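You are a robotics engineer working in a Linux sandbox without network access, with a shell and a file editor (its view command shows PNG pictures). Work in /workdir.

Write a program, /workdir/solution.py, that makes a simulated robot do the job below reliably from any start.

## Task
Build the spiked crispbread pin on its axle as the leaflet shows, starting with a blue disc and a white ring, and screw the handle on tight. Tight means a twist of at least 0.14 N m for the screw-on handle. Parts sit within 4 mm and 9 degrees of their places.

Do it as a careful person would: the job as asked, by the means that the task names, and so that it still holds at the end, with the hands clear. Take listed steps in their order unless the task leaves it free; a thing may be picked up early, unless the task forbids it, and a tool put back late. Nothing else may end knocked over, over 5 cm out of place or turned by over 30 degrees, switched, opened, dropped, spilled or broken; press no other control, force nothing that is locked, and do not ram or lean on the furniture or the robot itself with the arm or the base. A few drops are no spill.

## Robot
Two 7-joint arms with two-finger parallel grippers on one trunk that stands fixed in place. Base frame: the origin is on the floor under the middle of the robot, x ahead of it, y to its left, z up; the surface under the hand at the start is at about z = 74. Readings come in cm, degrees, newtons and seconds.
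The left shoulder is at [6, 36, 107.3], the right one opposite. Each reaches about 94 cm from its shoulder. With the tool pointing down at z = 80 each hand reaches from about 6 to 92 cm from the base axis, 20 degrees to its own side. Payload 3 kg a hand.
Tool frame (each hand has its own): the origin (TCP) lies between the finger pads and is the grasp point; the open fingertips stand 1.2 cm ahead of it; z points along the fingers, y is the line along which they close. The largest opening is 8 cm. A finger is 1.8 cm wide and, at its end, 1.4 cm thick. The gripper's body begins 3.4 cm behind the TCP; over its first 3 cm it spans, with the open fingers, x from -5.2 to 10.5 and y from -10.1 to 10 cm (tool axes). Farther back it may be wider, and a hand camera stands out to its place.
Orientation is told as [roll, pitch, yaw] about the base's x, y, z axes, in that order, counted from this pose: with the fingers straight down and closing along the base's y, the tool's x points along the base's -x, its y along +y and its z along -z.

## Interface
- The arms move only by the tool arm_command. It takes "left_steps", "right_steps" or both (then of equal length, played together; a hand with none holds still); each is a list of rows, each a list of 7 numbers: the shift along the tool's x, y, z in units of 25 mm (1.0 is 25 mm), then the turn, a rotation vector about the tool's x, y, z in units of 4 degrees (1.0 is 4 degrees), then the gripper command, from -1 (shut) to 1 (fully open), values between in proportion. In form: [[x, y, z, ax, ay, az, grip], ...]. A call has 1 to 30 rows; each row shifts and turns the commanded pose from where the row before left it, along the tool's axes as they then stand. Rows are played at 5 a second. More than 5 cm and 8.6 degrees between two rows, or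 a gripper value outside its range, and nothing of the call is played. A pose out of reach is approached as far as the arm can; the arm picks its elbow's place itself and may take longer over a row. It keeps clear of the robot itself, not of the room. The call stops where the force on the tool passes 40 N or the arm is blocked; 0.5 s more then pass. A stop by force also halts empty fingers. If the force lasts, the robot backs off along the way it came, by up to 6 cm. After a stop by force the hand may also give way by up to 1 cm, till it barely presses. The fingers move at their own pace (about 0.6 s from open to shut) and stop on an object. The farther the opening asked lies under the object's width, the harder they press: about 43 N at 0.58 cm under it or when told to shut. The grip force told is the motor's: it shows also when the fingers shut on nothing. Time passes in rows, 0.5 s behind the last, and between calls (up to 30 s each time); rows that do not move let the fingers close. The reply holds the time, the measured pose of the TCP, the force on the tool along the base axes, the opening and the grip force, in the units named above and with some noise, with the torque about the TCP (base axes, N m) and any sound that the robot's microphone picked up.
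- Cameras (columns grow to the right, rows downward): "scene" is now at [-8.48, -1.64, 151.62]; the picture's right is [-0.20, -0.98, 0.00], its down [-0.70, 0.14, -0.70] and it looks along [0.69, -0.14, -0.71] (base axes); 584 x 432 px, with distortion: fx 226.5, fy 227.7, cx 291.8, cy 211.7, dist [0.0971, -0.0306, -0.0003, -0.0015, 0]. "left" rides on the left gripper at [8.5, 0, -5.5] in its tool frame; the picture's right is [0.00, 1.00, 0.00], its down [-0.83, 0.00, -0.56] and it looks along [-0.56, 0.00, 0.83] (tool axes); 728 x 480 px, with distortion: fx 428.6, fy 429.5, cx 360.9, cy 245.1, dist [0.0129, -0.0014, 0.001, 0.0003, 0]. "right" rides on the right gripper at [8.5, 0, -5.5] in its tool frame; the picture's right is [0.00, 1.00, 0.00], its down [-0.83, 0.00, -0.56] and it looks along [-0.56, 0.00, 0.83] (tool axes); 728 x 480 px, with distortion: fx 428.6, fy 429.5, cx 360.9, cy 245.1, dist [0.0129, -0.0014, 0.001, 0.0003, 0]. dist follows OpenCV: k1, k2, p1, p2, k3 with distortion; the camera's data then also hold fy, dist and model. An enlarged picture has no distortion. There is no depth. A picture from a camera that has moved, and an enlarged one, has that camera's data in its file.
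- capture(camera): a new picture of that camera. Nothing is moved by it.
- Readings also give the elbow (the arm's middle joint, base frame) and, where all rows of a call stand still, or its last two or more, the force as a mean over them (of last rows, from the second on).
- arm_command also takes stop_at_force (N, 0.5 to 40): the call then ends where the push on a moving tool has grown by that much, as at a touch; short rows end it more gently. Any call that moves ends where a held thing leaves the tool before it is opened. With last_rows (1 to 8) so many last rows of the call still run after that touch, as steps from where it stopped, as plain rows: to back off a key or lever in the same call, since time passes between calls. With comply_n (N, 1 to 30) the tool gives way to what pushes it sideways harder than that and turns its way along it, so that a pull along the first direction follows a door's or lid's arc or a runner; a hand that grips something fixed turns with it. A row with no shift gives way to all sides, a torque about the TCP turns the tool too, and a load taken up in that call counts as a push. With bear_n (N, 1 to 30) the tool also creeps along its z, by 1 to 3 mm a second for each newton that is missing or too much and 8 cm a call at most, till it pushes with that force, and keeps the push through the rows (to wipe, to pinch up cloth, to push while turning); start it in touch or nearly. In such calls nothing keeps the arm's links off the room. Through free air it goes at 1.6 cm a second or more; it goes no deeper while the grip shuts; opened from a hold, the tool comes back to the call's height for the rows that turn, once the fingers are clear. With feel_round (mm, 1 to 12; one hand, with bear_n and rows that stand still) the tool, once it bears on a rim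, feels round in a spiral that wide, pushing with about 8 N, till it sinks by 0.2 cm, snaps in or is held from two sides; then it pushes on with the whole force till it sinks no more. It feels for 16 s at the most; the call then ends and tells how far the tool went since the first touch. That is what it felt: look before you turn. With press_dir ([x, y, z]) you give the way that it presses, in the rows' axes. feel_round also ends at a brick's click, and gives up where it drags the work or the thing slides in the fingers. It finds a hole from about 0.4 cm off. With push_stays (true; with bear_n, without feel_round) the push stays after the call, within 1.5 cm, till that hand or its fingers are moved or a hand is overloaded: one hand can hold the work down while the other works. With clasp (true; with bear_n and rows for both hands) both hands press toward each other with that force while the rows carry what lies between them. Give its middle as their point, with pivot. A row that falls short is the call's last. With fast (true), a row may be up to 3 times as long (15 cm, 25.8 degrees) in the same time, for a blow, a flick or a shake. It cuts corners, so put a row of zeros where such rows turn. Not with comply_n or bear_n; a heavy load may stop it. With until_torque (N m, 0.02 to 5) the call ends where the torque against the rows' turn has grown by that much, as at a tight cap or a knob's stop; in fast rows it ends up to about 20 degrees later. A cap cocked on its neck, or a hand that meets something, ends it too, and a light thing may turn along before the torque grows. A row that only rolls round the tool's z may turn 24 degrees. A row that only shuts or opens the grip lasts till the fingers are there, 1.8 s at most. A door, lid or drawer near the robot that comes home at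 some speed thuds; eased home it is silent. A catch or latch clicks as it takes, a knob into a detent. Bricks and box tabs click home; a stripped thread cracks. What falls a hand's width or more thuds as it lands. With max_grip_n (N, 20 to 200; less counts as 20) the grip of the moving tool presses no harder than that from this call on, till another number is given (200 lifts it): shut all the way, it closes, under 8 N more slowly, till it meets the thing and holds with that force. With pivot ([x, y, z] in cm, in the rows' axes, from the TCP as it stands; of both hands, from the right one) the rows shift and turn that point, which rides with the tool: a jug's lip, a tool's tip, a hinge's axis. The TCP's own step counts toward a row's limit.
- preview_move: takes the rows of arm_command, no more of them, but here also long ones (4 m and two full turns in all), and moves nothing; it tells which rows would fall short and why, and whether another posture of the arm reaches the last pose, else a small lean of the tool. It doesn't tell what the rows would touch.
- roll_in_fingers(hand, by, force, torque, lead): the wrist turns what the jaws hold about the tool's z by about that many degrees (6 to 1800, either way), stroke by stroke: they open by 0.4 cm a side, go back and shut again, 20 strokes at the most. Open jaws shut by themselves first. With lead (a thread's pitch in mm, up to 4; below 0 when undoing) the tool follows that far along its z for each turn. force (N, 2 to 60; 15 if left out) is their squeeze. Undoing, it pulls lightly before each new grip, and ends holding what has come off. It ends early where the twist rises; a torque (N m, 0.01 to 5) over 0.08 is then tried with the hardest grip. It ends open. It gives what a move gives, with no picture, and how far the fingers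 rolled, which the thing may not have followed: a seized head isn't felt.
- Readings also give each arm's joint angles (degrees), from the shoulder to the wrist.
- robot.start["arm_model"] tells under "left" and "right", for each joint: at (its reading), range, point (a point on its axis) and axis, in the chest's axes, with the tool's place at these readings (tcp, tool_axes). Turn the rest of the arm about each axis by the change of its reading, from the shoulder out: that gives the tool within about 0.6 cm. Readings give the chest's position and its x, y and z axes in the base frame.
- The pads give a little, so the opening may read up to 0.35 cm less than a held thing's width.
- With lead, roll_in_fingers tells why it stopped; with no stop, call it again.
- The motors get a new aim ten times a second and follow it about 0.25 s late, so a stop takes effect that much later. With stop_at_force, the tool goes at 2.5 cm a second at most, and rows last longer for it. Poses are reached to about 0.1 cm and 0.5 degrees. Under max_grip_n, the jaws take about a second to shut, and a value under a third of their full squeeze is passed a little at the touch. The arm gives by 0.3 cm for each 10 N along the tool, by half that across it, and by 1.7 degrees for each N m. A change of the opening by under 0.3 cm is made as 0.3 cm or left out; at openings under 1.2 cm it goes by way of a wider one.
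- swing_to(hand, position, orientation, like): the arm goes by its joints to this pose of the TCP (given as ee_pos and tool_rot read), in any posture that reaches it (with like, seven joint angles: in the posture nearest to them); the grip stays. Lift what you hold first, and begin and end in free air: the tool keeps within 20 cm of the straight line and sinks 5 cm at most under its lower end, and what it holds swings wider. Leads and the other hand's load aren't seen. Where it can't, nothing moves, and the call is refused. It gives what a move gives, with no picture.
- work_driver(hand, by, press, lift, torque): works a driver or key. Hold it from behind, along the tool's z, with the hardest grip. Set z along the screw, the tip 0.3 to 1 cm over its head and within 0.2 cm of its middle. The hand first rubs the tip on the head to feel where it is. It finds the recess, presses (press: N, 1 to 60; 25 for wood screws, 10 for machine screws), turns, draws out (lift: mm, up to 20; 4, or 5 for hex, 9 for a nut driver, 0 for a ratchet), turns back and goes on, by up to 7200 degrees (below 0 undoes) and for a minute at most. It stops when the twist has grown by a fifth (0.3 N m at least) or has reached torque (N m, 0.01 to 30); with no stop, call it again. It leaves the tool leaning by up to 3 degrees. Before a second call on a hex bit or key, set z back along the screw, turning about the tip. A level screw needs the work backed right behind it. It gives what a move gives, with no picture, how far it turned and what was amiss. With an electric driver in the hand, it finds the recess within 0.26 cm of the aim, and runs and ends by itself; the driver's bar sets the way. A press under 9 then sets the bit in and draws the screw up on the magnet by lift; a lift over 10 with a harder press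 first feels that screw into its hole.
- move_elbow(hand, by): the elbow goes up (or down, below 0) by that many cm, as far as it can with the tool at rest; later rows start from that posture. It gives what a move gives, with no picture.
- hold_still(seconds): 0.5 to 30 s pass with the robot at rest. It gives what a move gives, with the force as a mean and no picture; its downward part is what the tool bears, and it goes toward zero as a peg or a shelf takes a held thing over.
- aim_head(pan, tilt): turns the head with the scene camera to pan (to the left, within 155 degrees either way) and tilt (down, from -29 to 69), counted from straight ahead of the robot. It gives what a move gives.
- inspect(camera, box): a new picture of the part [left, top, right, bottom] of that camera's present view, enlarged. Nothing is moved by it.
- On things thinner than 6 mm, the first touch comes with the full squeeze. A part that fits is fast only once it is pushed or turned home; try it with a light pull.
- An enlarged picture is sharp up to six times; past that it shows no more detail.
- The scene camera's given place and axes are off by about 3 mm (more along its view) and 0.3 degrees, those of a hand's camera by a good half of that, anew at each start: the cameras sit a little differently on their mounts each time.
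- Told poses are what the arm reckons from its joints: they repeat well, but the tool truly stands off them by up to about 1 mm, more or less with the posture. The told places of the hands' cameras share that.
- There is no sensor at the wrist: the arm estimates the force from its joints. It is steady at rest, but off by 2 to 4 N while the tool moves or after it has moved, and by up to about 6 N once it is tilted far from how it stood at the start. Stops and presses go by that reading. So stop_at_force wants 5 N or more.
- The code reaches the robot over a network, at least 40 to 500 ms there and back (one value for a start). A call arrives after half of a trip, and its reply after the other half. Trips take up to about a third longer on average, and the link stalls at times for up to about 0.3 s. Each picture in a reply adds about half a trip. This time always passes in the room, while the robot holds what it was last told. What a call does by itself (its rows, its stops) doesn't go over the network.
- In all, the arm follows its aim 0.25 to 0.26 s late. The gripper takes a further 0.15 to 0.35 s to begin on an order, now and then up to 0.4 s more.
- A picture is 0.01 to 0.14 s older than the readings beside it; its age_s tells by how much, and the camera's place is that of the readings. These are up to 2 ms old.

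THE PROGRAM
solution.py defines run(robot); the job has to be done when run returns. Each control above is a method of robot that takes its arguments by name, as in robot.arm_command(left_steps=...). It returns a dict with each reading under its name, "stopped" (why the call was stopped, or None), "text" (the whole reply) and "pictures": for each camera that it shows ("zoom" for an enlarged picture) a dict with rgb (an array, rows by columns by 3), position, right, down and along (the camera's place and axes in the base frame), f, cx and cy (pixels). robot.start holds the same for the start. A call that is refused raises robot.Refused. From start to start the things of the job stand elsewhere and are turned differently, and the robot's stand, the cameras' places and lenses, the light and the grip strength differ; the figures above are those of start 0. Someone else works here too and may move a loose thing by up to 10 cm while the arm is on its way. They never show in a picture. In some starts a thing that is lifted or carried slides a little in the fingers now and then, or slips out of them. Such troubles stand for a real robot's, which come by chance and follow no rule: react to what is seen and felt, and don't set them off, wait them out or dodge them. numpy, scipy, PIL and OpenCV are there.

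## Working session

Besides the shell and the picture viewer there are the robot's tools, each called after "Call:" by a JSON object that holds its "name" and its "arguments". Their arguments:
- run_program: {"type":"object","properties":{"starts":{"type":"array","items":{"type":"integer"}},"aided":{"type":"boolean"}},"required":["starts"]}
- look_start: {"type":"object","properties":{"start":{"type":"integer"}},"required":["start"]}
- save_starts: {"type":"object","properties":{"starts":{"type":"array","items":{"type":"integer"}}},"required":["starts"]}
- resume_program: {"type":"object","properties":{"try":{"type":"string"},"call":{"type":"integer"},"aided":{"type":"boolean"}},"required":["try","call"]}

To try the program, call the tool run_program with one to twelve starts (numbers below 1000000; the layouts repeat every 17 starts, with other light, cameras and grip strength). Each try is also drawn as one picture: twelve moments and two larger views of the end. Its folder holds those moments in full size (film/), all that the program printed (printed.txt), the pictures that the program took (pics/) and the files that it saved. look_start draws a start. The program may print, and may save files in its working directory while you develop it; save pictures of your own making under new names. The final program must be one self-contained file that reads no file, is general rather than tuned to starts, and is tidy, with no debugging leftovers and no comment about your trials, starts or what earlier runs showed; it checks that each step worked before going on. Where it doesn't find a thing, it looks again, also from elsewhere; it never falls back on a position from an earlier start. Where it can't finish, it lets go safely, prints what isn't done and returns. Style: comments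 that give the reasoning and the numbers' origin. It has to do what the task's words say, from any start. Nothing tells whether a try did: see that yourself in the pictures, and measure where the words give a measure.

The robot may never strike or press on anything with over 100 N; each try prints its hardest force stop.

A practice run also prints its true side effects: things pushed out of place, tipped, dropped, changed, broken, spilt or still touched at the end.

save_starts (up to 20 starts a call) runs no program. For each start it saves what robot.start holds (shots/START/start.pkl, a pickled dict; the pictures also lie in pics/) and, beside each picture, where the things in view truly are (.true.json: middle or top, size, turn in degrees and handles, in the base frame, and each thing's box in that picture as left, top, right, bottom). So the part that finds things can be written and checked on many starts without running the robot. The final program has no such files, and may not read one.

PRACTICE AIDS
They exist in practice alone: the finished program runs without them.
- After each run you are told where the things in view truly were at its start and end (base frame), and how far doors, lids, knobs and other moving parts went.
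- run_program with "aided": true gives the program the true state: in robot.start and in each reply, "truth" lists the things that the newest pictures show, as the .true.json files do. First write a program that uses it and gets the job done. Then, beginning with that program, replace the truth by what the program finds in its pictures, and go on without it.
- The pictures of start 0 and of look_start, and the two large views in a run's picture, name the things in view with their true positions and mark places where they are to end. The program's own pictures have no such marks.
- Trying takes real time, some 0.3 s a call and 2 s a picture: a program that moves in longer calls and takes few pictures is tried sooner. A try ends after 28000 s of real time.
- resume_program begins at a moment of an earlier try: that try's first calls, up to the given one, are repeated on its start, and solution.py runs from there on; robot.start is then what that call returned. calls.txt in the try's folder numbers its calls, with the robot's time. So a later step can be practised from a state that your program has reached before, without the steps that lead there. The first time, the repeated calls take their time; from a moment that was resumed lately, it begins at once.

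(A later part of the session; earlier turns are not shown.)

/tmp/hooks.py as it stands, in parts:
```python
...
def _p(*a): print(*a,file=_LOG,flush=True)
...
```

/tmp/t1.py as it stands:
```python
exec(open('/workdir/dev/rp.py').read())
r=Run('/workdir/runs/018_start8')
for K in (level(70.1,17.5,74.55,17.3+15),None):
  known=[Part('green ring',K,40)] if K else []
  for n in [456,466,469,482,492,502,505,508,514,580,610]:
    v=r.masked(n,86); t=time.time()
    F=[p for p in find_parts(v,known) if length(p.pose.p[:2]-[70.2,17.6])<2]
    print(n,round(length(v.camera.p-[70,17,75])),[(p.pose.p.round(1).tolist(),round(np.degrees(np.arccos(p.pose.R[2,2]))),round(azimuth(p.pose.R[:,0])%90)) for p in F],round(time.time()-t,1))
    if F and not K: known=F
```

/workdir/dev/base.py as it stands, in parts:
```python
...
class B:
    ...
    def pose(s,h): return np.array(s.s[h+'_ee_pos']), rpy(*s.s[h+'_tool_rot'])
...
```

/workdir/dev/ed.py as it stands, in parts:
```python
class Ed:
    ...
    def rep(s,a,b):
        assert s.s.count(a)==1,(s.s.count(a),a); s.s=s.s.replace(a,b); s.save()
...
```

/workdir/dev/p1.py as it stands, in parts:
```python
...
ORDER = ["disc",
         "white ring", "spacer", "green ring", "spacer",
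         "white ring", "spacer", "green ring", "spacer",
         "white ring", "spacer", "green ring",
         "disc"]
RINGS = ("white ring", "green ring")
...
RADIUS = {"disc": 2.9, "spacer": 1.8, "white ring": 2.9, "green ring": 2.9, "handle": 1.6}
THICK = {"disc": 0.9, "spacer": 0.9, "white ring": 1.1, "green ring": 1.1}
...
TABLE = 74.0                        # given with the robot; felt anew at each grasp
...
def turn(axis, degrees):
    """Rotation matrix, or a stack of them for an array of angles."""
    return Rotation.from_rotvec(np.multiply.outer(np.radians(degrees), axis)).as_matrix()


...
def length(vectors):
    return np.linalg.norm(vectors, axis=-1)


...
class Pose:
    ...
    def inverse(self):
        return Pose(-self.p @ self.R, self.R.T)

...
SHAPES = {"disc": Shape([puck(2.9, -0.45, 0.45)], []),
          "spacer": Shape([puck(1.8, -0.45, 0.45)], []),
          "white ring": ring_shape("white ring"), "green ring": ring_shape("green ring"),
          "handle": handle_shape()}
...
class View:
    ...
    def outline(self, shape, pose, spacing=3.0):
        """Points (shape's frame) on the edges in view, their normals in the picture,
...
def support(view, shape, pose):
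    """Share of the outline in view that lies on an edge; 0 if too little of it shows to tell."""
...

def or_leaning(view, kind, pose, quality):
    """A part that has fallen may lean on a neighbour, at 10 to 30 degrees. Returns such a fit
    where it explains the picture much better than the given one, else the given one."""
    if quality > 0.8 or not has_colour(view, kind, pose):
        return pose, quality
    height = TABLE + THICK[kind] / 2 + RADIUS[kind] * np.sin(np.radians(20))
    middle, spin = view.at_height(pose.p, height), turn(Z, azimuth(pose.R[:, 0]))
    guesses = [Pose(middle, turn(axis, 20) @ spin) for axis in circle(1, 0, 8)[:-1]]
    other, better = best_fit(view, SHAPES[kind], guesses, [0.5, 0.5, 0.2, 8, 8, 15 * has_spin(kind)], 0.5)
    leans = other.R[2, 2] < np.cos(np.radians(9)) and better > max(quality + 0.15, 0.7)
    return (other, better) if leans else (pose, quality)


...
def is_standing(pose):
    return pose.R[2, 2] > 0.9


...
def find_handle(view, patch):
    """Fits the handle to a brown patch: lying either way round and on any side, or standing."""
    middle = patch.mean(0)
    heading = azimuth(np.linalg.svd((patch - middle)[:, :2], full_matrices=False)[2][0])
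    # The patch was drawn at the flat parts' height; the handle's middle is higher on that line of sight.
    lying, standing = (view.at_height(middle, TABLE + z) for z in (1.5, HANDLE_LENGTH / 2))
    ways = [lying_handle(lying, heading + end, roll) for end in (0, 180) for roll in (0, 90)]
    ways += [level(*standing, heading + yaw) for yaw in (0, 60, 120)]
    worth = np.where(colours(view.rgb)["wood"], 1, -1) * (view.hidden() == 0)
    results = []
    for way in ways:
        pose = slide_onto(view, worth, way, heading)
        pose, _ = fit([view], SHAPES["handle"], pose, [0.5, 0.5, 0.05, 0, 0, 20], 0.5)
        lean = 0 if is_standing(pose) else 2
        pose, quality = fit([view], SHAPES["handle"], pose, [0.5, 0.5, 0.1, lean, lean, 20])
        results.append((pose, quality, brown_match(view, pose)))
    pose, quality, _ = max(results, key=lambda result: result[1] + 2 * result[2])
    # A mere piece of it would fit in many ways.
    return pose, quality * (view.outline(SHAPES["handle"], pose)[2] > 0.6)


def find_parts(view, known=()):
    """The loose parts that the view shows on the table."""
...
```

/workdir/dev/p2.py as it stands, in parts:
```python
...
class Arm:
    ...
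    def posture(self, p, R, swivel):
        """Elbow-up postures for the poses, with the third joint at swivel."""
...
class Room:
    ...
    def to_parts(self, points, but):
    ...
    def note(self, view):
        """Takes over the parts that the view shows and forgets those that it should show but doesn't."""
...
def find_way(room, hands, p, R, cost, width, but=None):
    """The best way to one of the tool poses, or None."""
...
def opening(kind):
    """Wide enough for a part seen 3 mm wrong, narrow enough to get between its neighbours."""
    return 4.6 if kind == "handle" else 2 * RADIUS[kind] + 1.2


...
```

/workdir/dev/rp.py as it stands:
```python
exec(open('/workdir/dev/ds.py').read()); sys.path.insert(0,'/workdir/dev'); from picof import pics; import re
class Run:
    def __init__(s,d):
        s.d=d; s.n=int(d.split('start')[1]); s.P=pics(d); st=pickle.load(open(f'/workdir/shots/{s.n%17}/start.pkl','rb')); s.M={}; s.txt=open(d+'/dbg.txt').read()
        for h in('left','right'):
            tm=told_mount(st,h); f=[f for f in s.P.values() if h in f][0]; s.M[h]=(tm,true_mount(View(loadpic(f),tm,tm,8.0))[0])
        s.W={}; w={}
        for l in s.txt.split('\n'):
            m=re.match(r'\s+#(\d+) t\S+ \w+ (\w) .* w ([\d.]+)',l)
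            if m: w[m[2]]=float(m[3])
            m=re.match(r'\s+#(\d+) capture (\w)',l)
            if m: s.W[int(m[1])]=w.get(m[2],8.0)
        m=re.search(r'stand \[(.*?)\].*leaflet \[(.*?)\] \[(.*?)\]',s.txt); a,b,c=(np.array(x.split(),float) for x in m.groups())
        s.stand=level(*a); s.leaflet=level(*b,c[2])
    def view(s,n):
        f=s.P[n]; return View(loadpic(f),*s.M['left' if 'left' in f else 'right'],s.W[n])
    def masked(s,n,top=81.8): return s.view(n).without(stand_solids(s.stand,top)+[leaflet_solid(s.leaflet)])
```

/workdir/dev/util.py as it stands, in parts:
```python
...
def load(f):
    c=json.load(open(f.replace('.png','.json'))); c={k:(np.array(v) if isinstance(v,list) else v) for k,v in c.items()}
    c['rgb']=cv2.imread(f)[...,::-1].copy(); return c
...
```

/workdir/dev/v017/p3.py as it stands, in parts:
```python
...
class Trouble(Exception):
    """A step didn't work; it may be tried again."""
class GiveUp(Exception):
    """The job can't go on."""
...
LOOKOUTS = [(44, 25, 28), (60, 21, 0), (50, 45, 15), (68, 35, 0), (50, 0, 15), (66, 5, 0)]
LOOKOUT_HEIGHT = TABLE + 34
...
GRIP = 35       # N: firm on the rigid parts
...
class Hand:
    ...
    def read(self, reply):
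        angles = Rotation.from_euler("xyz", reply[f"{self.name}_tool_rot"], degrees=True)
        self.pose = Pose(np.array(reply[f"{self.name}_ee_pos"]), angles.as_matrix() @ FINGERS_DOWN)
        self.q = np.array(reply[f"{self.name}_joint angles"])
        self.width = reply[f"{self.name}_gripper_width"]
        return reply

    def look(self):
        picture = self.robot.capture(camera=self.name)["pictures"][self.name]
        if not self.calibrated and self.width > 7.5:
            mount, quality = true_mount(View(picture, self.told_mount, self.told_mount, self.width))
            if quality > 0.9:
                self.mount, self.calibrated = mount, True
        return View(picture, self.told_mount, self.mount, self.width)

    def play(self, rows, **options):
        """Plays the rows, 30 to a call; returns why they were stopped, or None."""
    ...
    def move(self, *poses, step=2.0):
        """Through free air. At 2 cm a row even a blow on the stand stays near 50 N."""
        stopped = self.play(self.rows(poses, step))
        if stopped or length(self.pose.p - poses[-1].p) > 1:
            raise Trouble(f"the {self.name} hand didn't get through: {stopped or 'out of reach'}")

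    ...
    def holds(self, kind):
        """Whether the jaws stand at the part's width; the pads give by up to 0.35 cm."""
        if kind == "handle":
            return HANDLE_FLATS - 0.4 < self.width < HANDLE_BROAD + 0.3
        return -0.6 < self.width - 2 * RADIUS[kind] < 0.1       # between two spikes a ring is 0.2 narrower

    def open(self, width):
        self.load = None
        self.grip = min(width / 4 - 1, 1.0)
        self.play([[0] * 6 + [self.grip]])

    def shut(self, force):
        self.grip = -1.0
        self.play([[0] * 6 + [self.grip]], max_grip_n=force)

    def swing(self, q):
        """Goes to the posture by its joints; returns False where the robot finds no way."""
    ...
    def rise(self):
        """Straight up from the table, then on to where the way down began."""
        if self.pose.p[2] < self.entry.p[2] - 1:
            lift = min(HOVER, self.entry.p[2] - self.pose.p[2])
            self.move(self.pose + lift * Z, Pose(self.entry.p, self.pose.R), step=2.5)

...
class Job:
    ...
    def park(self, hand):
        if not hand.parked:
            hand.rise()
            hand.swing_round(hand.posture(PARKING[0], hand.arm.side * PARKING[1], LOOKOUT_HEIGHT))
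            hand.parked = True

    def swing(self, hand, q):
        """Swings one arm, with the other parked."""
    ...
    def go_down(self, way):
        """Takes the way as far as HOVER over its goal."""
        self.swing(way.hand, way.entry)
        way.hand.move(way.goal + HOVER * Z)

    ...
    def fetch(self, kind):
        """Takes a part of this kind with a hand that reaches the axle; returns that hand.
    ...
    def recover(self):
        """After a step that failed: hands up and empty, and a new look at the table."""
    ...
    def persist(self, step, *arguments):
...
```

```bash
cd /workdir; cat > /tmp/t2.py <<'E'
exec(open('/workdir/dev/rp.py').read())
for d in sys.argv[1:]:
    r=Run(d); known=[]; cnt=0; t0=time.time()
    for n in sorted(r.P):
        if 'scene' in r.P[n] or re.search(rf'#{n} capture \w+\n\s+fit\[(pick|check_load)',r.txt): continue
        v=r.masked(n,94.7); cnt+=1
        F=find_parts(v,known); ol=or_leaning; or_leaning=lambda v,k,p,q:(p,q)
        G=find_parts(v); or_leaning=ol
        for p in F:
            same=[g for g in G if g.kind==p.kind and length(g.pose.p-p.pose.p)<.05]
            if not same: print(d[-12:],n,p.kind,p.pose.p,'tilt',round(np.degrees(np.arccos(min(1,p.pose.R[2,2])))),'dist',round(p.distance),'q',round(support(v,SHAPES[p.kind],p.pose),2),'share',round(v.outline(SHAPES[p.kind],p.pose)[2],2),'off known',min([round(length(k.pose.p-p.pose.p),2) for k in known],default=None),'old',[g.pose.p.round(1).tolist() for g in G if length(g.pose.p-p.pose.p)<2.5],flush=True)
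        for g in G:
            known=[k for k in known if length(k.pose.p-g.pose.p)>1 or k.distance<g.distance]
            if all(length(k.pose.p-g.pose.p)>1 for k in known): known.append(g)
    print(d,cnt,'views',round(time.time()-t0),'s',flush=True)
E
export OMP_NUM_THREADS=1; (python /tmp/t2.py runs/016_start10[0-5] > /tmp/a.txt 2>&1 &); timeout 570 python /tmp/t2.py runs/016_start10[679] runs/016_start11[05] > /tmp/b.txt 2>&1; sleep 5; cat /tmp/a.txt /tmp/b.txt | cut -c1-150
```

```text
016_start100 14 green ring [ 74.52 -15.83  74.55] tilt 0 dist 42 q 1.0 share 0.38 off known 0.1 old []
016_start100 129 white ring [ 65.68 -28.76  74.54] tilt 0 dist 40 q 0.97 share 0.4 off known 0.01 old []
016_start100 169 green ring [ 71.28 -23.58  75.56] tilt 21 dist 31 q 0.71 share 0.52 off known 2.94 old []
016_start100 209 green ring [ 73.3  -21.38  74.55] tilt 0 dist 25 q 0.98 share 0.76 off known 0.24 old []
runs/016_start100 52 views 93 s
016_start101 79 white ring [53.08  8.67 74.56] tilt 0 dist 17 q 0.87 share 0.43 off known 0.09 old []
016_start101 96 green ring [ 78.97 -10.72  74.53] tilt 0 dist 30 q 0.96 share 0.57 off known 0.41 old []
016_start101 151 disc [67.73 29.56 75.34] tilt 14 dist 14 q 1.0 share 0.27 off known 0.98 old []
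016_start101 168 disc [64.96 27.77 75.17] tilt 17 dist 31 q 0.72 share 0.44 off known 3.42 old []
016_start101 187 green ring [83.24 23.27 74.51] tilt 0 dist 20 q 0.99 share 0.55 off known 0.05 old []
runs/016_start101 49 views 106 s
016_start102 2 spacer [ 60.47 -11.25  75.05] tilt 20 dist 59 q 0.71 share 0.61 off known None old []
016_start102 4 green ring [55.45 -3.03 74.55] tilt 0 dist 51 q 0.99 share 0.47 off known 0.07 old []
016_start102 8 spacer [77.62 -2.58 74.41] tilt 0 dist 51 q 1.0 share 0.43 off known 0.06 old []
016_start102 8 green ring [88.61 -7.22 74.55] tilt 0 dist 56 q 0.95 share 0.45 off known 0.04 old []
016_start102 11 green ring [88.57 -7.   74.56] tilt 0 dist 44 q 1.0 share 0.37 off known 0.23 old []
016_start102 11 white ring [ 65.35 -21.96  74.55] tilt 0 dist 38 q 0.97 share 0.37 off known 0.11 old []
016_start102 15 spacer [ 83.53 -19.55  74.43] tilt 0 dist 31 q 1.0 share 0.57 off known 0.26 old []
016_start102 15 disc [ 77.51 -38.84  75.35] tilt 14 dist 48 q 0.79 share 0.39 off known 5.53 old []
016_start102 20 spacer [ 83.57 -19.63  74.44] tilt 0 dist 34 q 1.0 share 0.39 off known 0.35 old []
016_start102 20 white ring [ 48.67 -25.75  74.55] tilt 0 dist 48 q 0.9 share 0.75 off known 0.26 old []
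016_start102 20 white ring [ 60.16 -33.27  74.54] tilt 0 dist 49 q 0.64 share 0.61 off known 0.16 old []
016_start102 32 green ring [55.42 -3.06 74.56] tilt 0 dist 51 q 0.56 share 0.47 off known 0.25 old []
016_start102 40 green ring [55.59 -3.13 74.54] tilt 0 dist 39 q 0.96 share 0.92 off known 0.15 old []
016_start102 40 green ring [88.5  -7.37 74.56] tilt 0 dist 31 q 0.76 share 0.38 off known 0.07 old []
016_start102 55 disc [ 78.08 -42.17  75.44] tilt 11 dist 31 q 0.97 share 0.36 off known 2.47 old [[77.8, -43.7, 74.4]]
016_start102 60 spacer [ 78.   -22.76  74.39] tilt 0 dist 22 q 1.0 share 0.43 off known 0.12 old []
016_start102 113 white ring [ 65.34 -21.98  74.54] tilt 0 dist 38 q 0.96 share 0.36 off known 0.12 old []
016_start102 131 white ring [ 65.29 -21.98  74.53] tilt 0 dist 38 q 0.96 share 0.36 off known 0.14 old []
016_start102 169 green ring [64.42  1.35 74.52] tilt 0 dist 25 q 0.97 share 0.54 off known 0.1 old []
runs/016_start102 51 views 94 s
016_start103 17 white ring [ 58.29 -22.73  74.55] tilt 0 dist 34 q 0.84 share 0.58 off known 0.49 old []
016_start103 22 white ring [ 42.07 -26.44  74.53] tilt 0 dist 49 q 0.9 share 0.45 off known 0.52 old []
016_start103 66 spacer [ 72.55 -34.72  74.39] tilt 0 dist 35 q 1.0 share 0.39 off known 0.11 old []
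016_start103 88 green ring [55.94 12.74 74.54] tilt 0 dist 43 q 0.98 share 0.39 off known 0.09 old []
016_start103 91 green ring [55.83 12.69 74.54] tilt 0 dist 25 q 0.99 share 0.66 off known 0.12 old []
016_start103 127 green ring [55.94 12.72 74.55] tilt 0 dist 43 q 0.99 share 0.36 off known 0.07 old []
016_start103 131 spacer [55.6   2.07 74.39] tilt 0 dist 31 q 1.0 share 0.38 off known 0.04 old []
016_start103 131 white ring [ 41.85 -26.98  74.54] tilt 0 dist 18 q 0.8 share 0.49 off known 0.12 old []
016_start103 169 green ring [66.77 18.3  74.54] tilt 0 dist 24 q 1.0 share 0.78 off known 0.08 old []
runs/016_start103 49 views 71 s
016_start104 11 green ring [56.37 24.01 74.54] tilt 0 dist 47 q 0.99 share 0.47 off known 0.05 old []
016_start104 14 green ring [56.48 24.06 74.55] tilt 0 dist 47 q 0.97 share 0.44 off known 0.08 old []
016_start104 41 green ring [56.47 24.03 74.55] tilt 0 dist 47 q 0.99 share 0.47 off known 0.08 old []
016_start104 44 white ring [ 67.06 -28.15  74.53] tilt 0 dist 23 q 0.97 share 0.43 off known 0.1 old []
016_start104 75 green ring [56.45 24.03 74.55] tilt 0 dist 47 q 0.98 share 0.44 off known 0.06 old []
016_start104 179 green ring [ 63.33 -15.78  74.52] tilt 0 dist 13 q 0.99 share 0.32 off known 0.08 old []
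016_start104 197 green ring [ 63.33 -15.85  74.52] tilt 0 dist 17 q 0.95 share 0.32 off known 0.01 old []
runs/016_start104 41 views 117 s
016_start105 22 white ring [ 57.22 -20.49  74.55] tilt 0 dist 18 q 0.74 share 0.34 off known 0.12 old []
016_start106 4 white ring [ 67.9  -14.89  75.61] tilt 15 dist 52 q 0.8 share 0.42 off known 20.54 old []
016_start106 17 spacer [ 77.16 -11.91  74.43] tilt 0 dist 20 q 1.0 share 0.45 off known 0.13 old []
016_start106 33 disc [82.7  27.29 74.38] tilt 0 dist 23 q 1.0 share 0.38 off known 0.06 old []
016_start106 33 green ring [70.26  7.83 74.53] tilt 0 dist 13 q 0.98 share 0.27 off known 0.1 old []
016_start106 44 white ring [ 68.54 -27.32  74.54] tilt 0 dist 14 q 0.94 share 0.26 off known 0.05 old []
016_start106 96 green ring [70.09  7.67 74.55] tilt 0 dist 42 q 0.97 share 0.49 off known 0.17 old []
016_start106 96 green ring [54.46  0.43 74.54] tilt 0 dist 38 q 0.94 share 0.53 off known 0.18 old []
016_start106 99 white ring [ 66.64 -16.59  74.55] tilt 0 dist 28 q 0.84 share 0.52 off known 0.18 old []
016_start106 118 spacer [63.37 18.19 74.4 ] tilt 0 dist 29 q 1.0 share 0.8 off known 0.08 old []
016_start106 118 green ring [70.18  7.88 74.53] tilt 0 dist 29 q 1.0 share 0.53 off known 0.06 old []
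016_start106 174 green ring [70.07  7.73 74.57] tilt 0 dist 42 q 0.58 share 0.53 off known 0.22 old []
016_start106 216 white ring [ 66.79 -16.53  74.55] tilt 0 dist 37 q 0.99 share 0.47 off known 0.1 old []
016_start106 260 green ring [70.06  7.67 74.57] tilt 0 dist 42 q 0.59 share 0.49 off known 0.27 old []
runs/016_start106 47 views 125 s
016_start107 11 spacer [ 79.74 -10.5   74.41] tilt 0 dist 45 q 1.0 share 0.36 off known 0.47 old []
016_start107 45 green ring [55.07 10.71 74.57] tilt 0 dist 22 q 0.99 share 0.79 off known 0.04 old []
016_start107 45 spacer [62.49 24.23 74.41] tilt 0 dist 34 q 0.99 share 0.4 off known 0.49 old []
016_start107 114 white ring [ 76.63 -20.52  74.55] tilt 0 dist 45 q 0.96 share 0.51 off known 0.19 old []
016_start107 117 green ring [55.12 10.66 74.55] tilt 0 dist 26 q 0.99 share 0.47 off known 0.05 old []
runs/016_start107 43 views 109 s
016_start109 17 white ring [ 57.98 -20.35  74.55] tilt 0 dist 26 q 0.86 share 0.54 off known 0.11 old []
016_start109 30 green ring [81.74  7.87 74.55] tilt 0 dist 57 q 1.0 share 0.55 off known 0.32 old []
016_start109 61 green ring [ 80.62 -26.91  74.55] tilt 0 dist 28 q 0.98 share 0.65 off known 0.41 old []
016_start109 61 white ring [ 84.3  -36.22  74.56] tilt 0 dist 27 q 0.83 share 0.6 off known 0.37 old []
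016_start109 101 disc [64.26  8.5  74.37] tilt 0 dist 31 q 1.0 share 0.4 off known 0.08 old []
016_start109 156 spacer [46.69 -8.75 74.39] tilt 0 dist 24 q 1.0 share 0.36 off known 0.11 old []
016_start109 195 disc [64.28  8.52 74.41] tilt 0 dist 30 q 1.0 share 0.46 off known 0.11 old []
runs/016_start109 47 views 113 s
016_start110 11 green ring [78.77 36.29 74.55] tilt 0 dist 57 q 1.0 share 0.62 off known 0.15 old []
016_start110 14 green ring [78.83 36.59 74.55] tilt 0 dist 57 q 1.0 share 0.57 off known 0.24 old []
016_start110 43 green ring [78.92 36.63 74.55] tilt 0 dist 58 q 1.0 share 0.58 off known 0.27 old []
016_start110 86 green ring [78.87 36.51 74.55] tilt 0 dist 57 q 1.0 share 0.54 off known 0.15 old []
016_start110 104 spacer [81.1  25.44 74.42] tilt 0 dist 49 q 1.0 share 0.42 off known 0.12 old []
016_start110 123 green ring [78.82 36.37 74.55] tilt 0 dist 57 q 1.0 share 0.6 off known 0.08 old []
016_start110 165 green ring [78.79 36.38 74.55] tilt 0 dist 57 q 1.0 share 0.58 off known 0.15 old []
runs/016_start110 47 views 82 s
016_start115 48 spacer [57.52 19.59 74.4 ] tilt 0 dist 31 q 1.0 share 0.4 off known 0.09 old []
016_start115 101 green ring [70.29 17.49 74.55] tilt 0 dist 43 q 0.97 share 0.57 off known 0.05 old []
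016_start115 104 green ring [70.38 17.61 74.54] tilt 0 dist 25 q 0.99 share 0.55 off known 0.13 old []
016_start115 121 green ring [53.33 -1.76 74.53] tilt 0 dist 25 q 0.99 share 0.68 off known 0.06 old []
runs/016_start115 43 views 90 s
```

```bash
cd /workdir; python - <<'E'
import sys; sys.path.insert(0,'dev')
from ed import Ed
e=Ed('p1.py')
e.rep('''    leans = other.R[2, 2] < np.cos(np.radians(9)) and better > max(quality + 0.15, 0.7)
    return (other, better) if leans else (pose, quality)
''','''    leans = other.R[2, 2] < np.cos(np.radians(9)) and better > max(quality + 0.15, 0.8)
    return (other, better) if leans and is_in_full_view(view, kind, other) else (pose, quality)
''')
e.rep('''def or_leaning(''','''def is_in_full_view(view, kind, pose, least=0.7):
    """A mere piece of an outline would fit in many ways."""
    return view.outline(SHAPES[kind], pose)[2] > least


def or_leaning(''')
e.rep('''    # A mere piece of it would fit in many ways.
    return pose, quality * (view.outline(SHAPES["handle"], pose)[2] > 0.6)
''','''    return pose, quality * is_in_full_view(view, "handle", pose, least=0.6)
''')
E
cat > dev/inject2.py <<'E'


# ======== practice only: short job; parts are leaned on neighbours first, the handle is dropped ========
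KINDS={'end disc':'disc','white spiked ring':'white ring','green spiked ring':'green ring','ring spacer':'spacer','screw-on handle':'handle'}
def _truth(robot):
    return [t for t in robot.capture(camera='scene').get('truth') or [] if t['name'] in KINDS]
def _lean(s,g,kind):
    hand=s.fetch(kind); load=hand.load
    others=sorted([p for p in s.room.parts if p.kind!='handle' and p.pose.R[2,2]>.99],key=lambda p:length(p.pose.p-s.room.stand.p-[-12,hand.arm.side*10,0])+g.uniform(0,12))
    for o in others:
        for a in g.permutation(12)*30:
            d=RADIUS[o.kind]-.8*(o.kind in RINGS)+g.uniform(.25,.6)*RADIUS[kind]
            place=Pose(np.append((o.pose.p+d*turn(Z,a)[:,0])[:2],TABLE+1.3+THICK[kind]/2),load.pose.R)
            if s.room.to_parts(np.append(place.p[:2],74.3)[None],o)[0]<RADIUS[kind]+.5: continue
            t=place@hand.held.inverse(); w=find_way(s.room,[hand],t.p[None],t.R[None],np.zeros(1),opening(kind))
            if w and w.room>1.5:
                s.go_down(w); hand.move(w.goal,step=1); hand.open(opening(kind)); hand.rise(); s.park(hand)
                _p('LEAN',kind,'on',o.kind,[(t['name'],t['centre'],t['tilt']) for t in _truth(hand.robot) if length(np.array(t['centre'])-place.p)<5]); return
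    s.recover()
_swing0=Job.swing; _DROPS=[0]
def _swing(s,hand,q):
    if hand.load and hand.load.kind=='handle' and hand.holds('handle') and _DROPS[0] in(0,2):
        _DROPS[0]+=1; hand.rise(); hand.open(6); hand.play([[0]*6+[hand.grip]]*5); hand.shut(GRIP)
        _p('DROP',[(t['centre'],t['tilt']) for t in _truth(hand.robot) if 'handle' in t['name']]); raise Trouble('injected drop')
    if hand.load and hand.load.kind=='handle' and _DROPS[0]==1 and is_standing(hand.load.pose): _DROPS[0]=2; return _swing(s,hand,q)
    return _swing0(s,hand,q)
Job.swing=_swing
def _work(s):
    global ORDER
    g=np.random.default_rng(int(s.hands[0].robot.start['pictures']['scene']['f']*1000))
    s.persist(s.survey); s.persist(s.measure_axle)
    Job.open_up=lambda s:None
    for n in range(3):
        kind=['disc','white ring','spacer','green ring'][g.integers(4)]
        if sum(p.kind==kind for p in s.room.parts)<1: continue
        before=[p for p in s.room.parts if p.kind==kind]
        try: s.persist(_lean,s,g,kind)
        except GiveUp: continue
        # only the leaned part counts as of its kind now
        rest=[p.pose.p for p in s.room.parts if p.kind==kind]; l0=Job.loose
        def loose(s,k):
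            def mine(): return [p for p in s.room.parts if p.kind==k and (k!=kind or all(length(p.pose.p-r)>1.2 for r in rest))]
            for hand,(x,y,tilt) in itertools.product(s.hands,LOOKOUTS):
                if not mine(): hand.open(8); s.swing(hand,hand.posture(x,hand.arm.side*y,LOOKOUT_HEIGHT,tilt=tilt)); s.room.note(hand.look())
            return mine()
        Job.loose=loose
        try: s.persist(s.add,kind); print('LEAN OK',kind)
        except GiveUp as e: print('LEAN FAILED',kind,e); s.persist(s.recover)
        Job.loose=l0
    s.persist(s.mount_handle); print('HANDLE OK'); raise GiveUp('test ends here')
Job.work=_work
E
cat dev/dbg.py dev/inject2.py > /tmp/hooks.py; ./build.sh /tmp/hooks.py; OMP_NUM_THREADS=1 python /tmp/t1.py | tail -11
```

```text
1819 solution.py
456 42 [([69.9, 17.5, 75.4], 18, 73)] 2.4
466 52 [([69.8, 17.4, 75.4], 18, 73)] 4.6
469 46 [([69.9, 17.5, 75.4], 18, 73)] 2.1
482 43 [([69.9, 17.6, 75.4], 18, 74)] 0.7
492 52 [([69.8, 17.4, 75.4], 18, 73)] 4.8
502 44 [([70.0, 17.7, 75.4], 18, 75)] 0.8
505 15 [([69.9, 17.6, 75.3], 18, 76)] 0.2
508 36 [([70.0, 17.6, 75.3], 19, 74)] 0.9
514 43 [([70.0, 17.6, 75.3], 19, 74)] 0.6
580 44 [([70.0, 17.7, 75.3], 18, 75)] 0.8
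610 44 [([70.0, 17.7, 75.3], 19, 74)] 0.8
```

Call:
{"name": "run_program", "arguments": {"starts": [1,2,5,8,12,13,14,9], "aided": true}}

```text
start 1: the program ran to its end; ended at 481 s after 251 calls; force stops 0; side effects: none; picture: runs/019_start1/film.png
truly, at the start (base frame, cm): end disc middle [75.8, -6.7, 74.4], turned 13.0 degrees; white spiked ring middle [43.3, -15.8, 74.5], turned -37.0 degrees; ring spacer middle [53.3, -14.7, 74.4], turned -148.0 degrees; green spiked ring middle [45.3, 4.3, 74.5], turned 129.0 degrees; ring spacer middle [72.6, -34.8, 74.4], turned -12.0 degrees; white spiked ring middle [41.9, -26.9, 74.5], turned -52.0 degrees; ring spacer middle [55.7, 2.0, 74.4], turned -62.0 degrees; green spiked ring middle [56.1, 12.7, 74.5], turned 151.0 degrees; ring spacer middle [50.4, -6.5, 74.4], turned -108.0 degrees; white spiked ring middle [58.1, -23.1, 74.5], turned -38.0 degrees; ring spacer middle [68.7, 28.1, 74.4], turned 120.0 degrees; green spiked ring middle [66.8, 18.2, 74.5], turned -102.0 degrees; end disc middle [61.0, -35.1, 74.4], turned 123.0 degrees; screw-on handle middle [61.2, -46.3, 75.5], turned -72.0 degrees; pin axle middle [62.0, -10.0, 85.4], turned -90.0 degrees
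truly, at the end (base frame, cm): end disc middle [62.0, -10.2, 84.2], turned 179.0 degrees; white spiked ring middle [43.3, -15.8, 74.5], turned -37.0 degrees; ring spacer middle [53.3, -14.7, 74.4], turned -148.0 degrees; green spiked ring middle [61.9, -10.0, 82.3], turned 90.0 degrees; ring spacer middle [72.6, -34.8, 74.4], turned -12.0 degrees; white spiked ring middle [41.9, -26.9, 74.5], turned -52.0 degrees; ring spacer middle [55.7, 2.0, 74.4], turned -62.0 degrees; green spiked ring middle [56.1, 12.7, 74.5], turned 151.0 degrees; ring spacer middle [50.4, -6.5, 74.4], turned -108.0 degrees; white spiked ring middle [58.1, -23.1, 74.5], turned -38.0 degrees; ring spacer middle [68.7, 28.1, 74.4], turned 120.0 degrees; green spiked ring middle [66.8, 18.2, 74.5], turned -102.0 degrees; end disc middle [62.0, -10.1, 83.3], turned 91.0 degrees; screw-on handle middle [62.0, -10.0, 98.9], turned -20.0 degrees
Trying again: the fingers didn't come down beside the green ring.
LEAN OK green ring
LEAN OK disc
Trying again: the disc is no longer where it was seen.
LEAN OK disc
Trying again: injected drop.
Trying again: injected drop.
HANDLE OK
Not done: test ends here. Still to go on the axle: green ring, spacer, white ring, spacer, green ring, spacer, white ring, spacer, green ring, disc. The handle is not screwed tight.
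calls 251 wall 505s cpu 86s

start 2: the program ran to its end; ended at 703 s after 308 calls; force stops 0; side effects: none; picture: runs/019_start2/film.png
truly, at the start (base frame, cm): end disc middle [41.8, 10.9, 74.4], turned -128.0 degrees; white spiked ring middle [53.8, 10.5, 74.5], turned -162.0 degrees; ring spacer middle [68.8, -4.4, 74.4], turned 101.0 degrees; green spiked ring middle [56.6, 24.1, 74.5], turned 9.0 degrees; ring spacer middle [55.5, -27.0, 74.4], turned -2.0 degrees; white spiked ring middle [62.2, -42.1, 74.5], turned 6.0 degrees; ring spacer middle [69.8, 8.7, 74.4], turned -82.0 degrees; green spiked ring middle [63.4, -15.8, 74.5], turned 94.0 degrees; ring spacer middle [71.4, -18.6, 74.4], turned -12.0 degrees; white spiked ring middle [67.1, -28.1, 74.5], turned -148.0 degrees; ring spacer middle [61.8, 7.8, 74.4], turned -113.0 degrees; green spiked ring middle [45.8, 23.1, 74.5], turned 170.0 degrees; end disc middle [49.2, -14.3, 74.4], turned 133.0 degrees; screw-on handle middle [72.4, -10.9, 75.5], turned 175.0 degrees; pin axle middle [57.0, -5.0, 85.4], turned -90.0 degrees
truly, at the end (base frame, cm): end disc middle [56.9, -5.0, 84.4], turned 57.0 degrees; white spiked ring middle [53.8, 10.5, 74.5], turned -162.0 degrees; ring spacer middle [68.8, -4.4, 74.4], turned 101.0 degrees; green spiked ring middle [56.6, 24.1, 74.5], turned 9.0 degrees; ring spacer middle [55.5, -27.0, 74.4], turned -2.0 degrees; white spiked ring middle [56.9, -5.0, 82.3], turned 0.0 degrees; ring spacer middle [69.8, 8.7, 74.4], turned -82.0 degrees; green spiked ring middle [63.4, -15.8, 74.5], turned 94.0 degrees; ring spacer middle [71.4, -18.6, 74.4], turned -12.0 degrees; white spiked ring middle [56.9, -5.0, 83.4], turned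 180.0 degrees; ring spacer middle [61.8, 7.8, 74.4], turned -113.0 degrees; green spiked ring middle [45.8, 23.1, 74.5], turned 170.0 degrees; end disc middle [49.2, -14.3, 74.4], turned 133.0 degrees; screw-on handle middle [57.0, -5.0, 98.9], turned -13.0 degrees
LEAN OK white ring
LEAN OK white ring
Trying again: the disc is no longer where it was seen.
LEAN OK disc
Trying again: injected drop.
Trying again: the handle lies differently than planned.
Trying again: injected drop.
HANDLE OK
Not done: test ends here. Still to go on the axle: green ring, spacer, white ring, spacer, green ring, spacer, white ring, spacer, green ring, disc. The handle is not screwed tight.
calls 308 wall 693s cpu 136s

start 5: the program ran to its end; ended at 710 s after 326 calls; force stops 0; side effects: none; picture: runs/019_start5/film.png
truly, at the start (base frame, cm): end disc middle [46.1, 5.6, 74.4], turned -75.0 degrees; white spiked ring middle [75.8, -30.3, 74.5], turned 123.0 degrees; ring spacer middle [69.7, -20.6, 74.4], turned -143.0 degrees; green spiked ring middle [54.3, -20.8, 74.5], turned 51.0 degrees; ring spacer middle [70.6, -46.5, 74.4], turned -44.0 degrees; white spiked ring middle [64.3, -34.0, 74.5], turned -31.0 degrees; ring spacer middle [62.2, 24.1, 74.4], turned -152.0 degrees; green spiked ring middle [55.0, 10.7, 74.5], turned 75.0 degrees; ring spacer middle [80.0, -10.5, 74.4], turned 140.0 degrees; white spiked ring middle [70.1, -10.3, 74.5], turned 59.0 degrees; ring spacer middle [34.6, 9.7, 74.4], turned 51.0 degrees; green spiked ring middle [68.0, 15.7, 74.5], turned -126.0 degrees; end disc middle [50.0, -38.3, 74.4], turned 152.0 degrees; screw-on handle middle [72.5, -1.0, 75.5], turned -136.0 degrees; pin axle middle [62.0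, -10.0, 85.4], turned -90.0 degrees
truly, at the end (base frame, cm): end disc middle [46.1, 5.6, 74.4], turned -75.0 degrees; white spiked ring middle [75.8, -30.3, 74.5], turned 123.0 degrees; ring spacer middle [69.6, -20.6, 74.4], turned -143.0 degrees; green spiked ring middle [62.0, -10.0, 83.4], turned 0.0 degrees; ring spacer middle [70.6, -46.5, 74.4], turned -44.0 degrees; white spiked ring middle [62.0, -10.0, 82.3], turned -91.0 degrees; ring spacer middle [62.2, 24.1, 74.4], turned -152.0 degrees; green spiked ring middle [62.0, -10.0, 84.5], turned 90.0 degrees; ring spacer middle [80.0, -10.5, 74.4], turned 140.0 degrees; white spiked ring middle [70.1, -10.3, 74.5], turned 59.0 degrees; ring spacer middle [34.6, 9.7, 74.4], turned 51.0 degrees; green spiked ring middle [68.0, 15.7, 74.5], turned -126.0 degrees; end disc middle [50.0, -38.3, 74.4], turned 152.0 degrees; screw-on handle middle [62.0, -10.0, 98.9], turned -174.0 degrees
LEAN OK white ring
LEAN OK green ring
LEAN OK green ring
Trying again: injected drop.
Trying again: injected drop.
HANDLE OK
Not done: test ends here. Still to go on the axle: green ring, spacer, white ring, spacer, green ring, spacer, white ring, spacer, green ring, disc. The handle is not screwed tight.
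calls 326 wall 674s cpu 100s

start 8: the program ran to its end; ended at 434 s after 195 calls; force stops 0; side effects: none; picture: runs/019_start8/film.png
truly, at the start (base frame, cm): end disc middle [40.5, 20.0, 74.4], turned -95.0 degrees; white spiked ring middle [36.5, -2.4, 74.5], turned 121.0 degrees; ring spacer middle [81.3, 25.3, 74.4], turned -129.0 degrees; green spiked ring middle [57.7, 11.9, 74.5], turned 86.0 degrees; ring spacer middle [76.0, -18.0, 74.4], turned -103.0 degrees; white spiked ring middle [40.2, -20.4, 74.5], turned 163.0 degrees; ring spacer middle [73.6, 1.4, 74.4], turned -66.0 degrees; green spiked ring middle [79.1, 36.4, 74.5], turned -3.0 degrees; ring spacer middle [49.2, -8.9, 74.4], turned 62.0 degrees; white spiked ring middle [62.4, -15.1, 74.5], turned 35.0 degrees; ring spacer middle [74.0, 21.8, 74.4], turned 72.0 degrees; green spiked ring middle [66.6, 15.7, 74.5], turned 165.0 degrees; end disc middle [56.0, -26.8, 74.4], turned 170.0 degrees; screw-on handle middle [79.7, 14.0, 75.5], turned -46.0 degrees; pin axle middle [62.0, 0.0, 85.4], turned -90.0 degrees
truly, at the end (base frame, cm): end disc middle [62.0, 0.1, 83.1], turned -96.0 degrees; white spiked ring middle [36.5, -2.4, 74.5], turned 121.0 degrees; ring spacer middle [81.3, 25.3, 74.4], turned -129.0 degrees; green spiked ring middle [57.7, 11.9, 74.5], turned 86.0 degrees; ring spacer middle [76.0, -18.0, 74.4], turned -103.0 degrees; white spiked ring middle [40.2, -20.4, 74.5], turned 163.0 degrees; ring spacer middle [73.6, 1.4, 74.4], turned -66.0 degrees; green spiked ring middle [79.1, 36.4, 74.5], turned -3.0 degrees; ring spacer middle [49.2, -8.9, 74.4], turned 62.0 degrees; white spiked ring middle [62.4, -15.1, 74.5],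 turned 35.0 degrees; ring spacer middle [74.0, 21.8, 74.4], turned 72.0 degrees; green spiked ring middle [66.6, 15.7, 74.5], turned 165.0 degrees; end disc middle [62.0, 0.1, 82.2], turned 161.0 degrees; screw-on handle middle [62.0, 0.0, 98.9], turned 12.0 degrees
LEAN OK disc
LEAN OK disc
Trying again: injected drop.
Trying again: injected drop.
HANDLE OK
Not done: test ends here. Still to go on the axle: spacer, green ring, spacer, white ring, spacer, green ring, spacer, white ring, spacer, green ring, disc. The handle is not screwed tight.
calls 195 wall 445s cpu 57s

start 12: the program ran to its end; ended at 589 s after 264 calls; force stops 0; side effects: none; picture: runs/019_start12/film.png
truly, at the start (base frame, cm): end disc middle [65.7, 28.4, 74.4], turned 153.0 degrees; white spiked ring middle [38.1, -14.2, 74.5], turned 174.0 degrees; ring spacer middle [54.4, 7.0, 74.4], turned -90.0 degrees; green spiked ring middle [71.0, 11.5, 74.5], turned 101.0 degrees; ring spacer middle [72.4, 3.6, 74.4], turned -136.0 degrees; white spiked ring middle [72.3, -35.2, 74.5], turned 78.0 degrees; ring spacer middle [57.4, -22.2, 74.4], turned -146.0 degrees; green spiked ring middle [43.9, -3.9, 74.5], turned 1.0 degrees; ring spacer middle [49.9, -38.3, 74.4], turned 29.0 degrees; white spiked ring middle [33.2, -24.7, 74.5], turned -149.0 degrees; ring spacer middle [73.7, -12.9, 74.4], turned -178.0 degrees; green spiked ring middle [69.1, -4.8, 74.5], turned 80.0 degrees; end disc middle [49.1, -23.8, 74.4], turned 146.0 degrees; screw-on handle middle [67.2, -18.4, 75.5], turned 7.0 degrees; pin axle middle [57.0, -10.0, 85.4], turned -90.0 degrees
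truly, at the end (base frame, cm): end disc middle [65.7, 28.4, 74.4], turned 153.0 degrees; white spiked ring middle [38.1, -14.2, 74.5], turned 174.0 degrees; ring spacer middle [54.4, 7.0, 74.4], turned -90.0 degrees; green spiked ring middle [71.0, 11.5, 74.5], turned 101.0 degrees; ring spacer middle [72.4, 3.6, 74.4], turned -136.0 degrees; white spiked ring middle [72.3, -35.2, 74.5], turned 78.0 degrees; green spiked ring middle [57.1, -10.0, 84.1], turned -179.0 degrees; ring spacer middle [49.9, -38.3, 74.4], turned 29.0 degrees; white spiked ring middle [33.2, -24.7, 74.5], turned -149.0 degrees; ring spacer middle [73.7, -12.9, 74.4], turned -178.0 degrees; green spiked ring middle [69.1, -4.8, 74.5], turned 80.0 degrees; end disc middle [57.0, -10.0, 83.1], turned 144.0 degrees; screw-on handle middle [57.0, -10.0, 98.9], turned -178.0 degrees
LEAN OK spacer
LEAN OK disc
Trying again: the green ring is no longer where it was seen.
LEAN OK green ring
Trying again: injected drop.
Trying again: injected drop.
HANDLE OK
Not done: test ends here. Still to go on the axle: green ring, spacer, white ring, spacer, green ring, spacer, white ring, spacer, green ring, disc. The handle is not screwed tight.
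calls 264 wall 562s cpu 68s

start 13: the program ran to its end; ended at 472 s after 246 calls; force stops 0; side effects: none; picture: runs/019_start13/film.png
truly, at the start (base frame, cm): end disc middle [63.6, 38.7, 74.4], turned -164.0 degrees; white spiked ring middle [42.4, -8.8, 74.5], turned 20.0 degrees; ring spacer middle [70.2, -2.7, 74.4], turned -122.0 degrees; green spiked ring middle [49.7, 38.4, 74.5], turned 165.0 degrees; ring spacer middle [77.4, -4.4, 74.4], turned -150.0 degrees; white spiked ring middle [47.3, -18.7, 74.5], turned -146.0 degrees; ring spacer middle [47.8, 21.7, 74.4], turned 122.0 degrees; green spiked ring middle [53.4, -1.8, 74.5], turned -98.0 degrees; ring spacer middle [73.5, -20.9, 74.4], turned -50.0 degrees; white spiked ring middle [44.8, 10.9, 74.5], turned -118.0 degrees; ring spacer middle [57.5, 19.6, 74.4], turned 17.0 degrees; green spiked ring middle [70.5, 17.6, 74.5], turned -130.0 degrees; end disc middle [63.0, -16.1, 74.4], turned 155.0 degrees; screw-on handle middle [72.7, -12.2, 75.5], turned -178.0 degrees; pin axle middle [62.0, 5.0, 85.4], turned -90.0 degrees
truly, at the end (base frame, cm): end disc middle [63.6, 38.7, 74.4], turned -164.0 degrees; white spiked ring middle [61.9, 5.0, 83.2], turned 0.0 degrees; ring spacer middle [70.2, -2.7, 74.4], turned -122.0 degrees; green spiked ring middle [49.7, 38.4, 74.5], turned 165.0 degrees; ring spacer middle [77.4, -4.4, 74.4], turned -150.0 degrees; white spiked ring middle [42.2, -16.8, 74.5], turned -148.0 degrees; ring spacer middle [47.8, 21.7, 74.4], turned 122.0 degrees; green spiked ring middle [53.4, -1.8, 74.5], turned -98.0 degrees; ring spacer middle [73.5, -20.9, 74.4], turned -50.0 degrees; white spiked ring middle [61.9,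 5.0, 84.3], turned -90.0 degrees; ring spacer middle [57.5, 19.6, 74.4], turned 17.0 degrees; green spiked ring middle [70.5, 17.6, 74.5], turned -130.0 degrees; end disc middle [62.0, 5.1, 82.2], turned 161.0 degrees; screw-on handle middle [62.0, 5.0, 98.9], turned 171.0 degrees
LEAN OK disc
LEAN OK white ring
Trying again: the white ring isn't between the fingers.
LEAN OK white ring
Trying again: injected drop.
Trying again: injected drop.
HANDLE OK
Not done: test ends here. Still to go on the axle: green ring, spacer, white ring, spacer, green ring, spacer, white ring, spacer, green ring, disc. The handle is not screwed tight.
calls 246 wall 507s cpu 84s

start 14: the program ran to its end; ended at 623 s after 323 calls; force stops 0; side effects: none; picture: runs/019_start14/film.png
truly, at the start (base frame, cm): end disc middle [66.9, 13.8, 74.4], turned -162.0 degrees; white spiked ring middle [46.7, -20.9, 74.5], turned 174.0 degrees; ring spacer middle [46.5, 2.0, 74.4], turned 85.0 degrees; green spiked ring middle [76.4, 13.1, 74.5], turned -136.0 degrees; ring spacer middle [81.1, -6.6, 74.4], turned -111.0 degrees; white spiked ring middle [63.0, -13.0, 74.5], turned -106.0 degrees; ring spacer middle [54.6, 7.4, 74.4], turned 144.0 degrees; green spiked ring middle [38.9, 26.6, 74.5], turned 150.0 degrees; ring spacer middle [61.1, -21.1, 74.4], turned 54.0 degrees; white spiked ring middle [71.4, -2.7, 74.5], turned -159.0 degrees; ring spacer middle [48.1, 12.0, 74.4], turned -101.0 degrees; green spiked ring middle [73.4, 37.2, 74.5], turned -6.0 degrees; end disc middle [50.8, -35.9, 74.4], turned 36.0 degrees; screw-on handle middle [71.6, -25.8, 75.5], turned 8.0 degrees; pin axle middle [62.0, 0.0, 85.4], turned -90.0 degrees
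truly, at the end (base frame, cm): end disc middle [66.9, 13.8, 74.4], turned -162.0 degrees; white spiked ring middle [46.7, -20.9, 74.5], turned 174.0 degrees; ring spacer middle [61.8, 0.1, 84.0], turned 74.0 degrees; green spiked ring middle [76.4, 13.1, 74.5], turned -136.0 degrees; ring spacer middle [81.1, -6.6, 74.4], turned -111.0 degrees; white spiked ring middle [63.0, -13.0, 74.5], turned -106.0 degrees; ring spacer middle [54.6, 7.6, 74.4], turned 142.0 degrees; green spiked ring middle [38.9, 26.6, 74.5], turned 150.0 degrees; ring spacer middle [61.8, 0.2, 82.2], turned 14.0 degrees; white spiked ring middle [71.4, -2.7, 74.5], turned -159.0 degrees; ring spacer middle [61.9, 0.0, 83.1], turned -74.0 degrees; green spiked ring middle [73.4, 37.2, 74.5], turned -6.0 degrees; end disc middle [50.8, -35.9, 74.4], turned 36.0 degrees; screw-on handle middle [62.0, 0.0, 98.9], turned -12.0 degrees
LEAN OK spacer
LEAN OK spacer
LEAN OK spacer
Trying again: injected drop.
Trying again: the handle lies differently than planned.
Trying again: injected drop.
HANDLE OK
Not done: test ends here. Still to go on the axle: green ring, spacer, white ring, spacer, green ring, spacer, white ring, spacer, green ring, disc. The handle is not screwed tight.
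calls 323 wall 683s cpu 154s

start 9: the program ran to its end; ended at 621 s after 326 calls; force stops 0; side effects: none; picture: runs/019_start9/film.png
truly, at the start (base frame, cm): end disc middle [63.4, 7.8, 74.4], turned 109.0 degrees; white spiked ring middle [74.0, -25.8, 74.5], turned 145.0 degrees; ring spacer middle [73.9, -14.8, 74.4], turned 3.0 degrees; green spiked ring middle [44.9, -4.1, 74.5], turned -162.0 degrees; ring spacer middle [55.8, -17.6, 74.4], turned 126.0 degrees; white spiked ring middle [55.5, -38.4, 74.5], turned 39.0 degrees; ring spacer middle [69.0, 33.1, 74.4], turned -154.0 degrees; green spiked ring middle [73.6, 15.0, 74.5], turned 115.0 degrees; ring spacer middle [52.6, -28.8, 74.4], turned -86.0 degrees; white spiked ring middle [82.0, -36.0, 74.5], turned 84.0 degrees; ring spacer middle [60.8, 21.1, 74.4], turned -10.0 degrees; green spiked ring middle [47.9, 7.4, 74.5], turned 124.0 degrees; end disc middle [70.0, -37.3, 74.4], turned 123.0 degrees; screw-on handle middle [46.5, -15.4, 75.5], turned -46.0 degrees; pin axle middle [62.0, -10.0, 85.4], turned -90.0 degrees
truly, at the end (base frame, cm): end disc middle [63.4, 7.8, 74.4], turned 109.0 degrees; white spiked ring middle [74.0, -25.8, 74.5], turned 145.0 degrees; ring spacer middle [73.9, -14.8, 74.4], turned 3.0 degrees; green spiked ring middle [62.0, -10.0, 84.3], turned 179.0 degrees; ring spacer middle [56.5, -17.6, 74.4], turned 141.0 degrees; white spiked ring middle [55.5, -38.4, 74.5], turned 39.0 degrees; ring spacer middle [69.0, 33.1, 74.4], turned -154.0 degrees; green spiked ring middle [73.6, 15.0, 74.5], turned 115.0 degrees; ring spacer middle [52.6, -28.8, 74.4], turned -86.0 degrees; white spiked ring middle [82.0, -36.0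, 74.5], turned 84.0 degrees; ring spacer middle [60.8, 21.1, 74.4], turned -10.0 degrees; green spiked ring middle [61.9, -10.1, 83.2], turned 90.0 degrees; end disc middle [62.0, -10.1, 82.2], turned 97.0 degrees; screw-on handle middle [62.0, -10.0, 98.9], turned 160.0 degrees
LEAN OK disc
Trying again: the right hand didn't get through: stopped in row 13 (right hand): the held thing left the tool; the commanded pose is now the measured one.
LEAN OK green ring
LEAN OK green ring
Trying again: injected drop.
Trying again: the right hand didn't get through: stopped in row 5 (right hand): the held thing left the tool; the commanded pose is now the measured one.
Trying again: injected drop.
HANDLE OK
Not done: test ends here. Still to go on the axle: green ring, spacer, white ring, spacer, green ring, spacer, white ring, spacer, green ring, disc. The handle is not screwed tight.
calls 326 wall 643s cpu 137s
```

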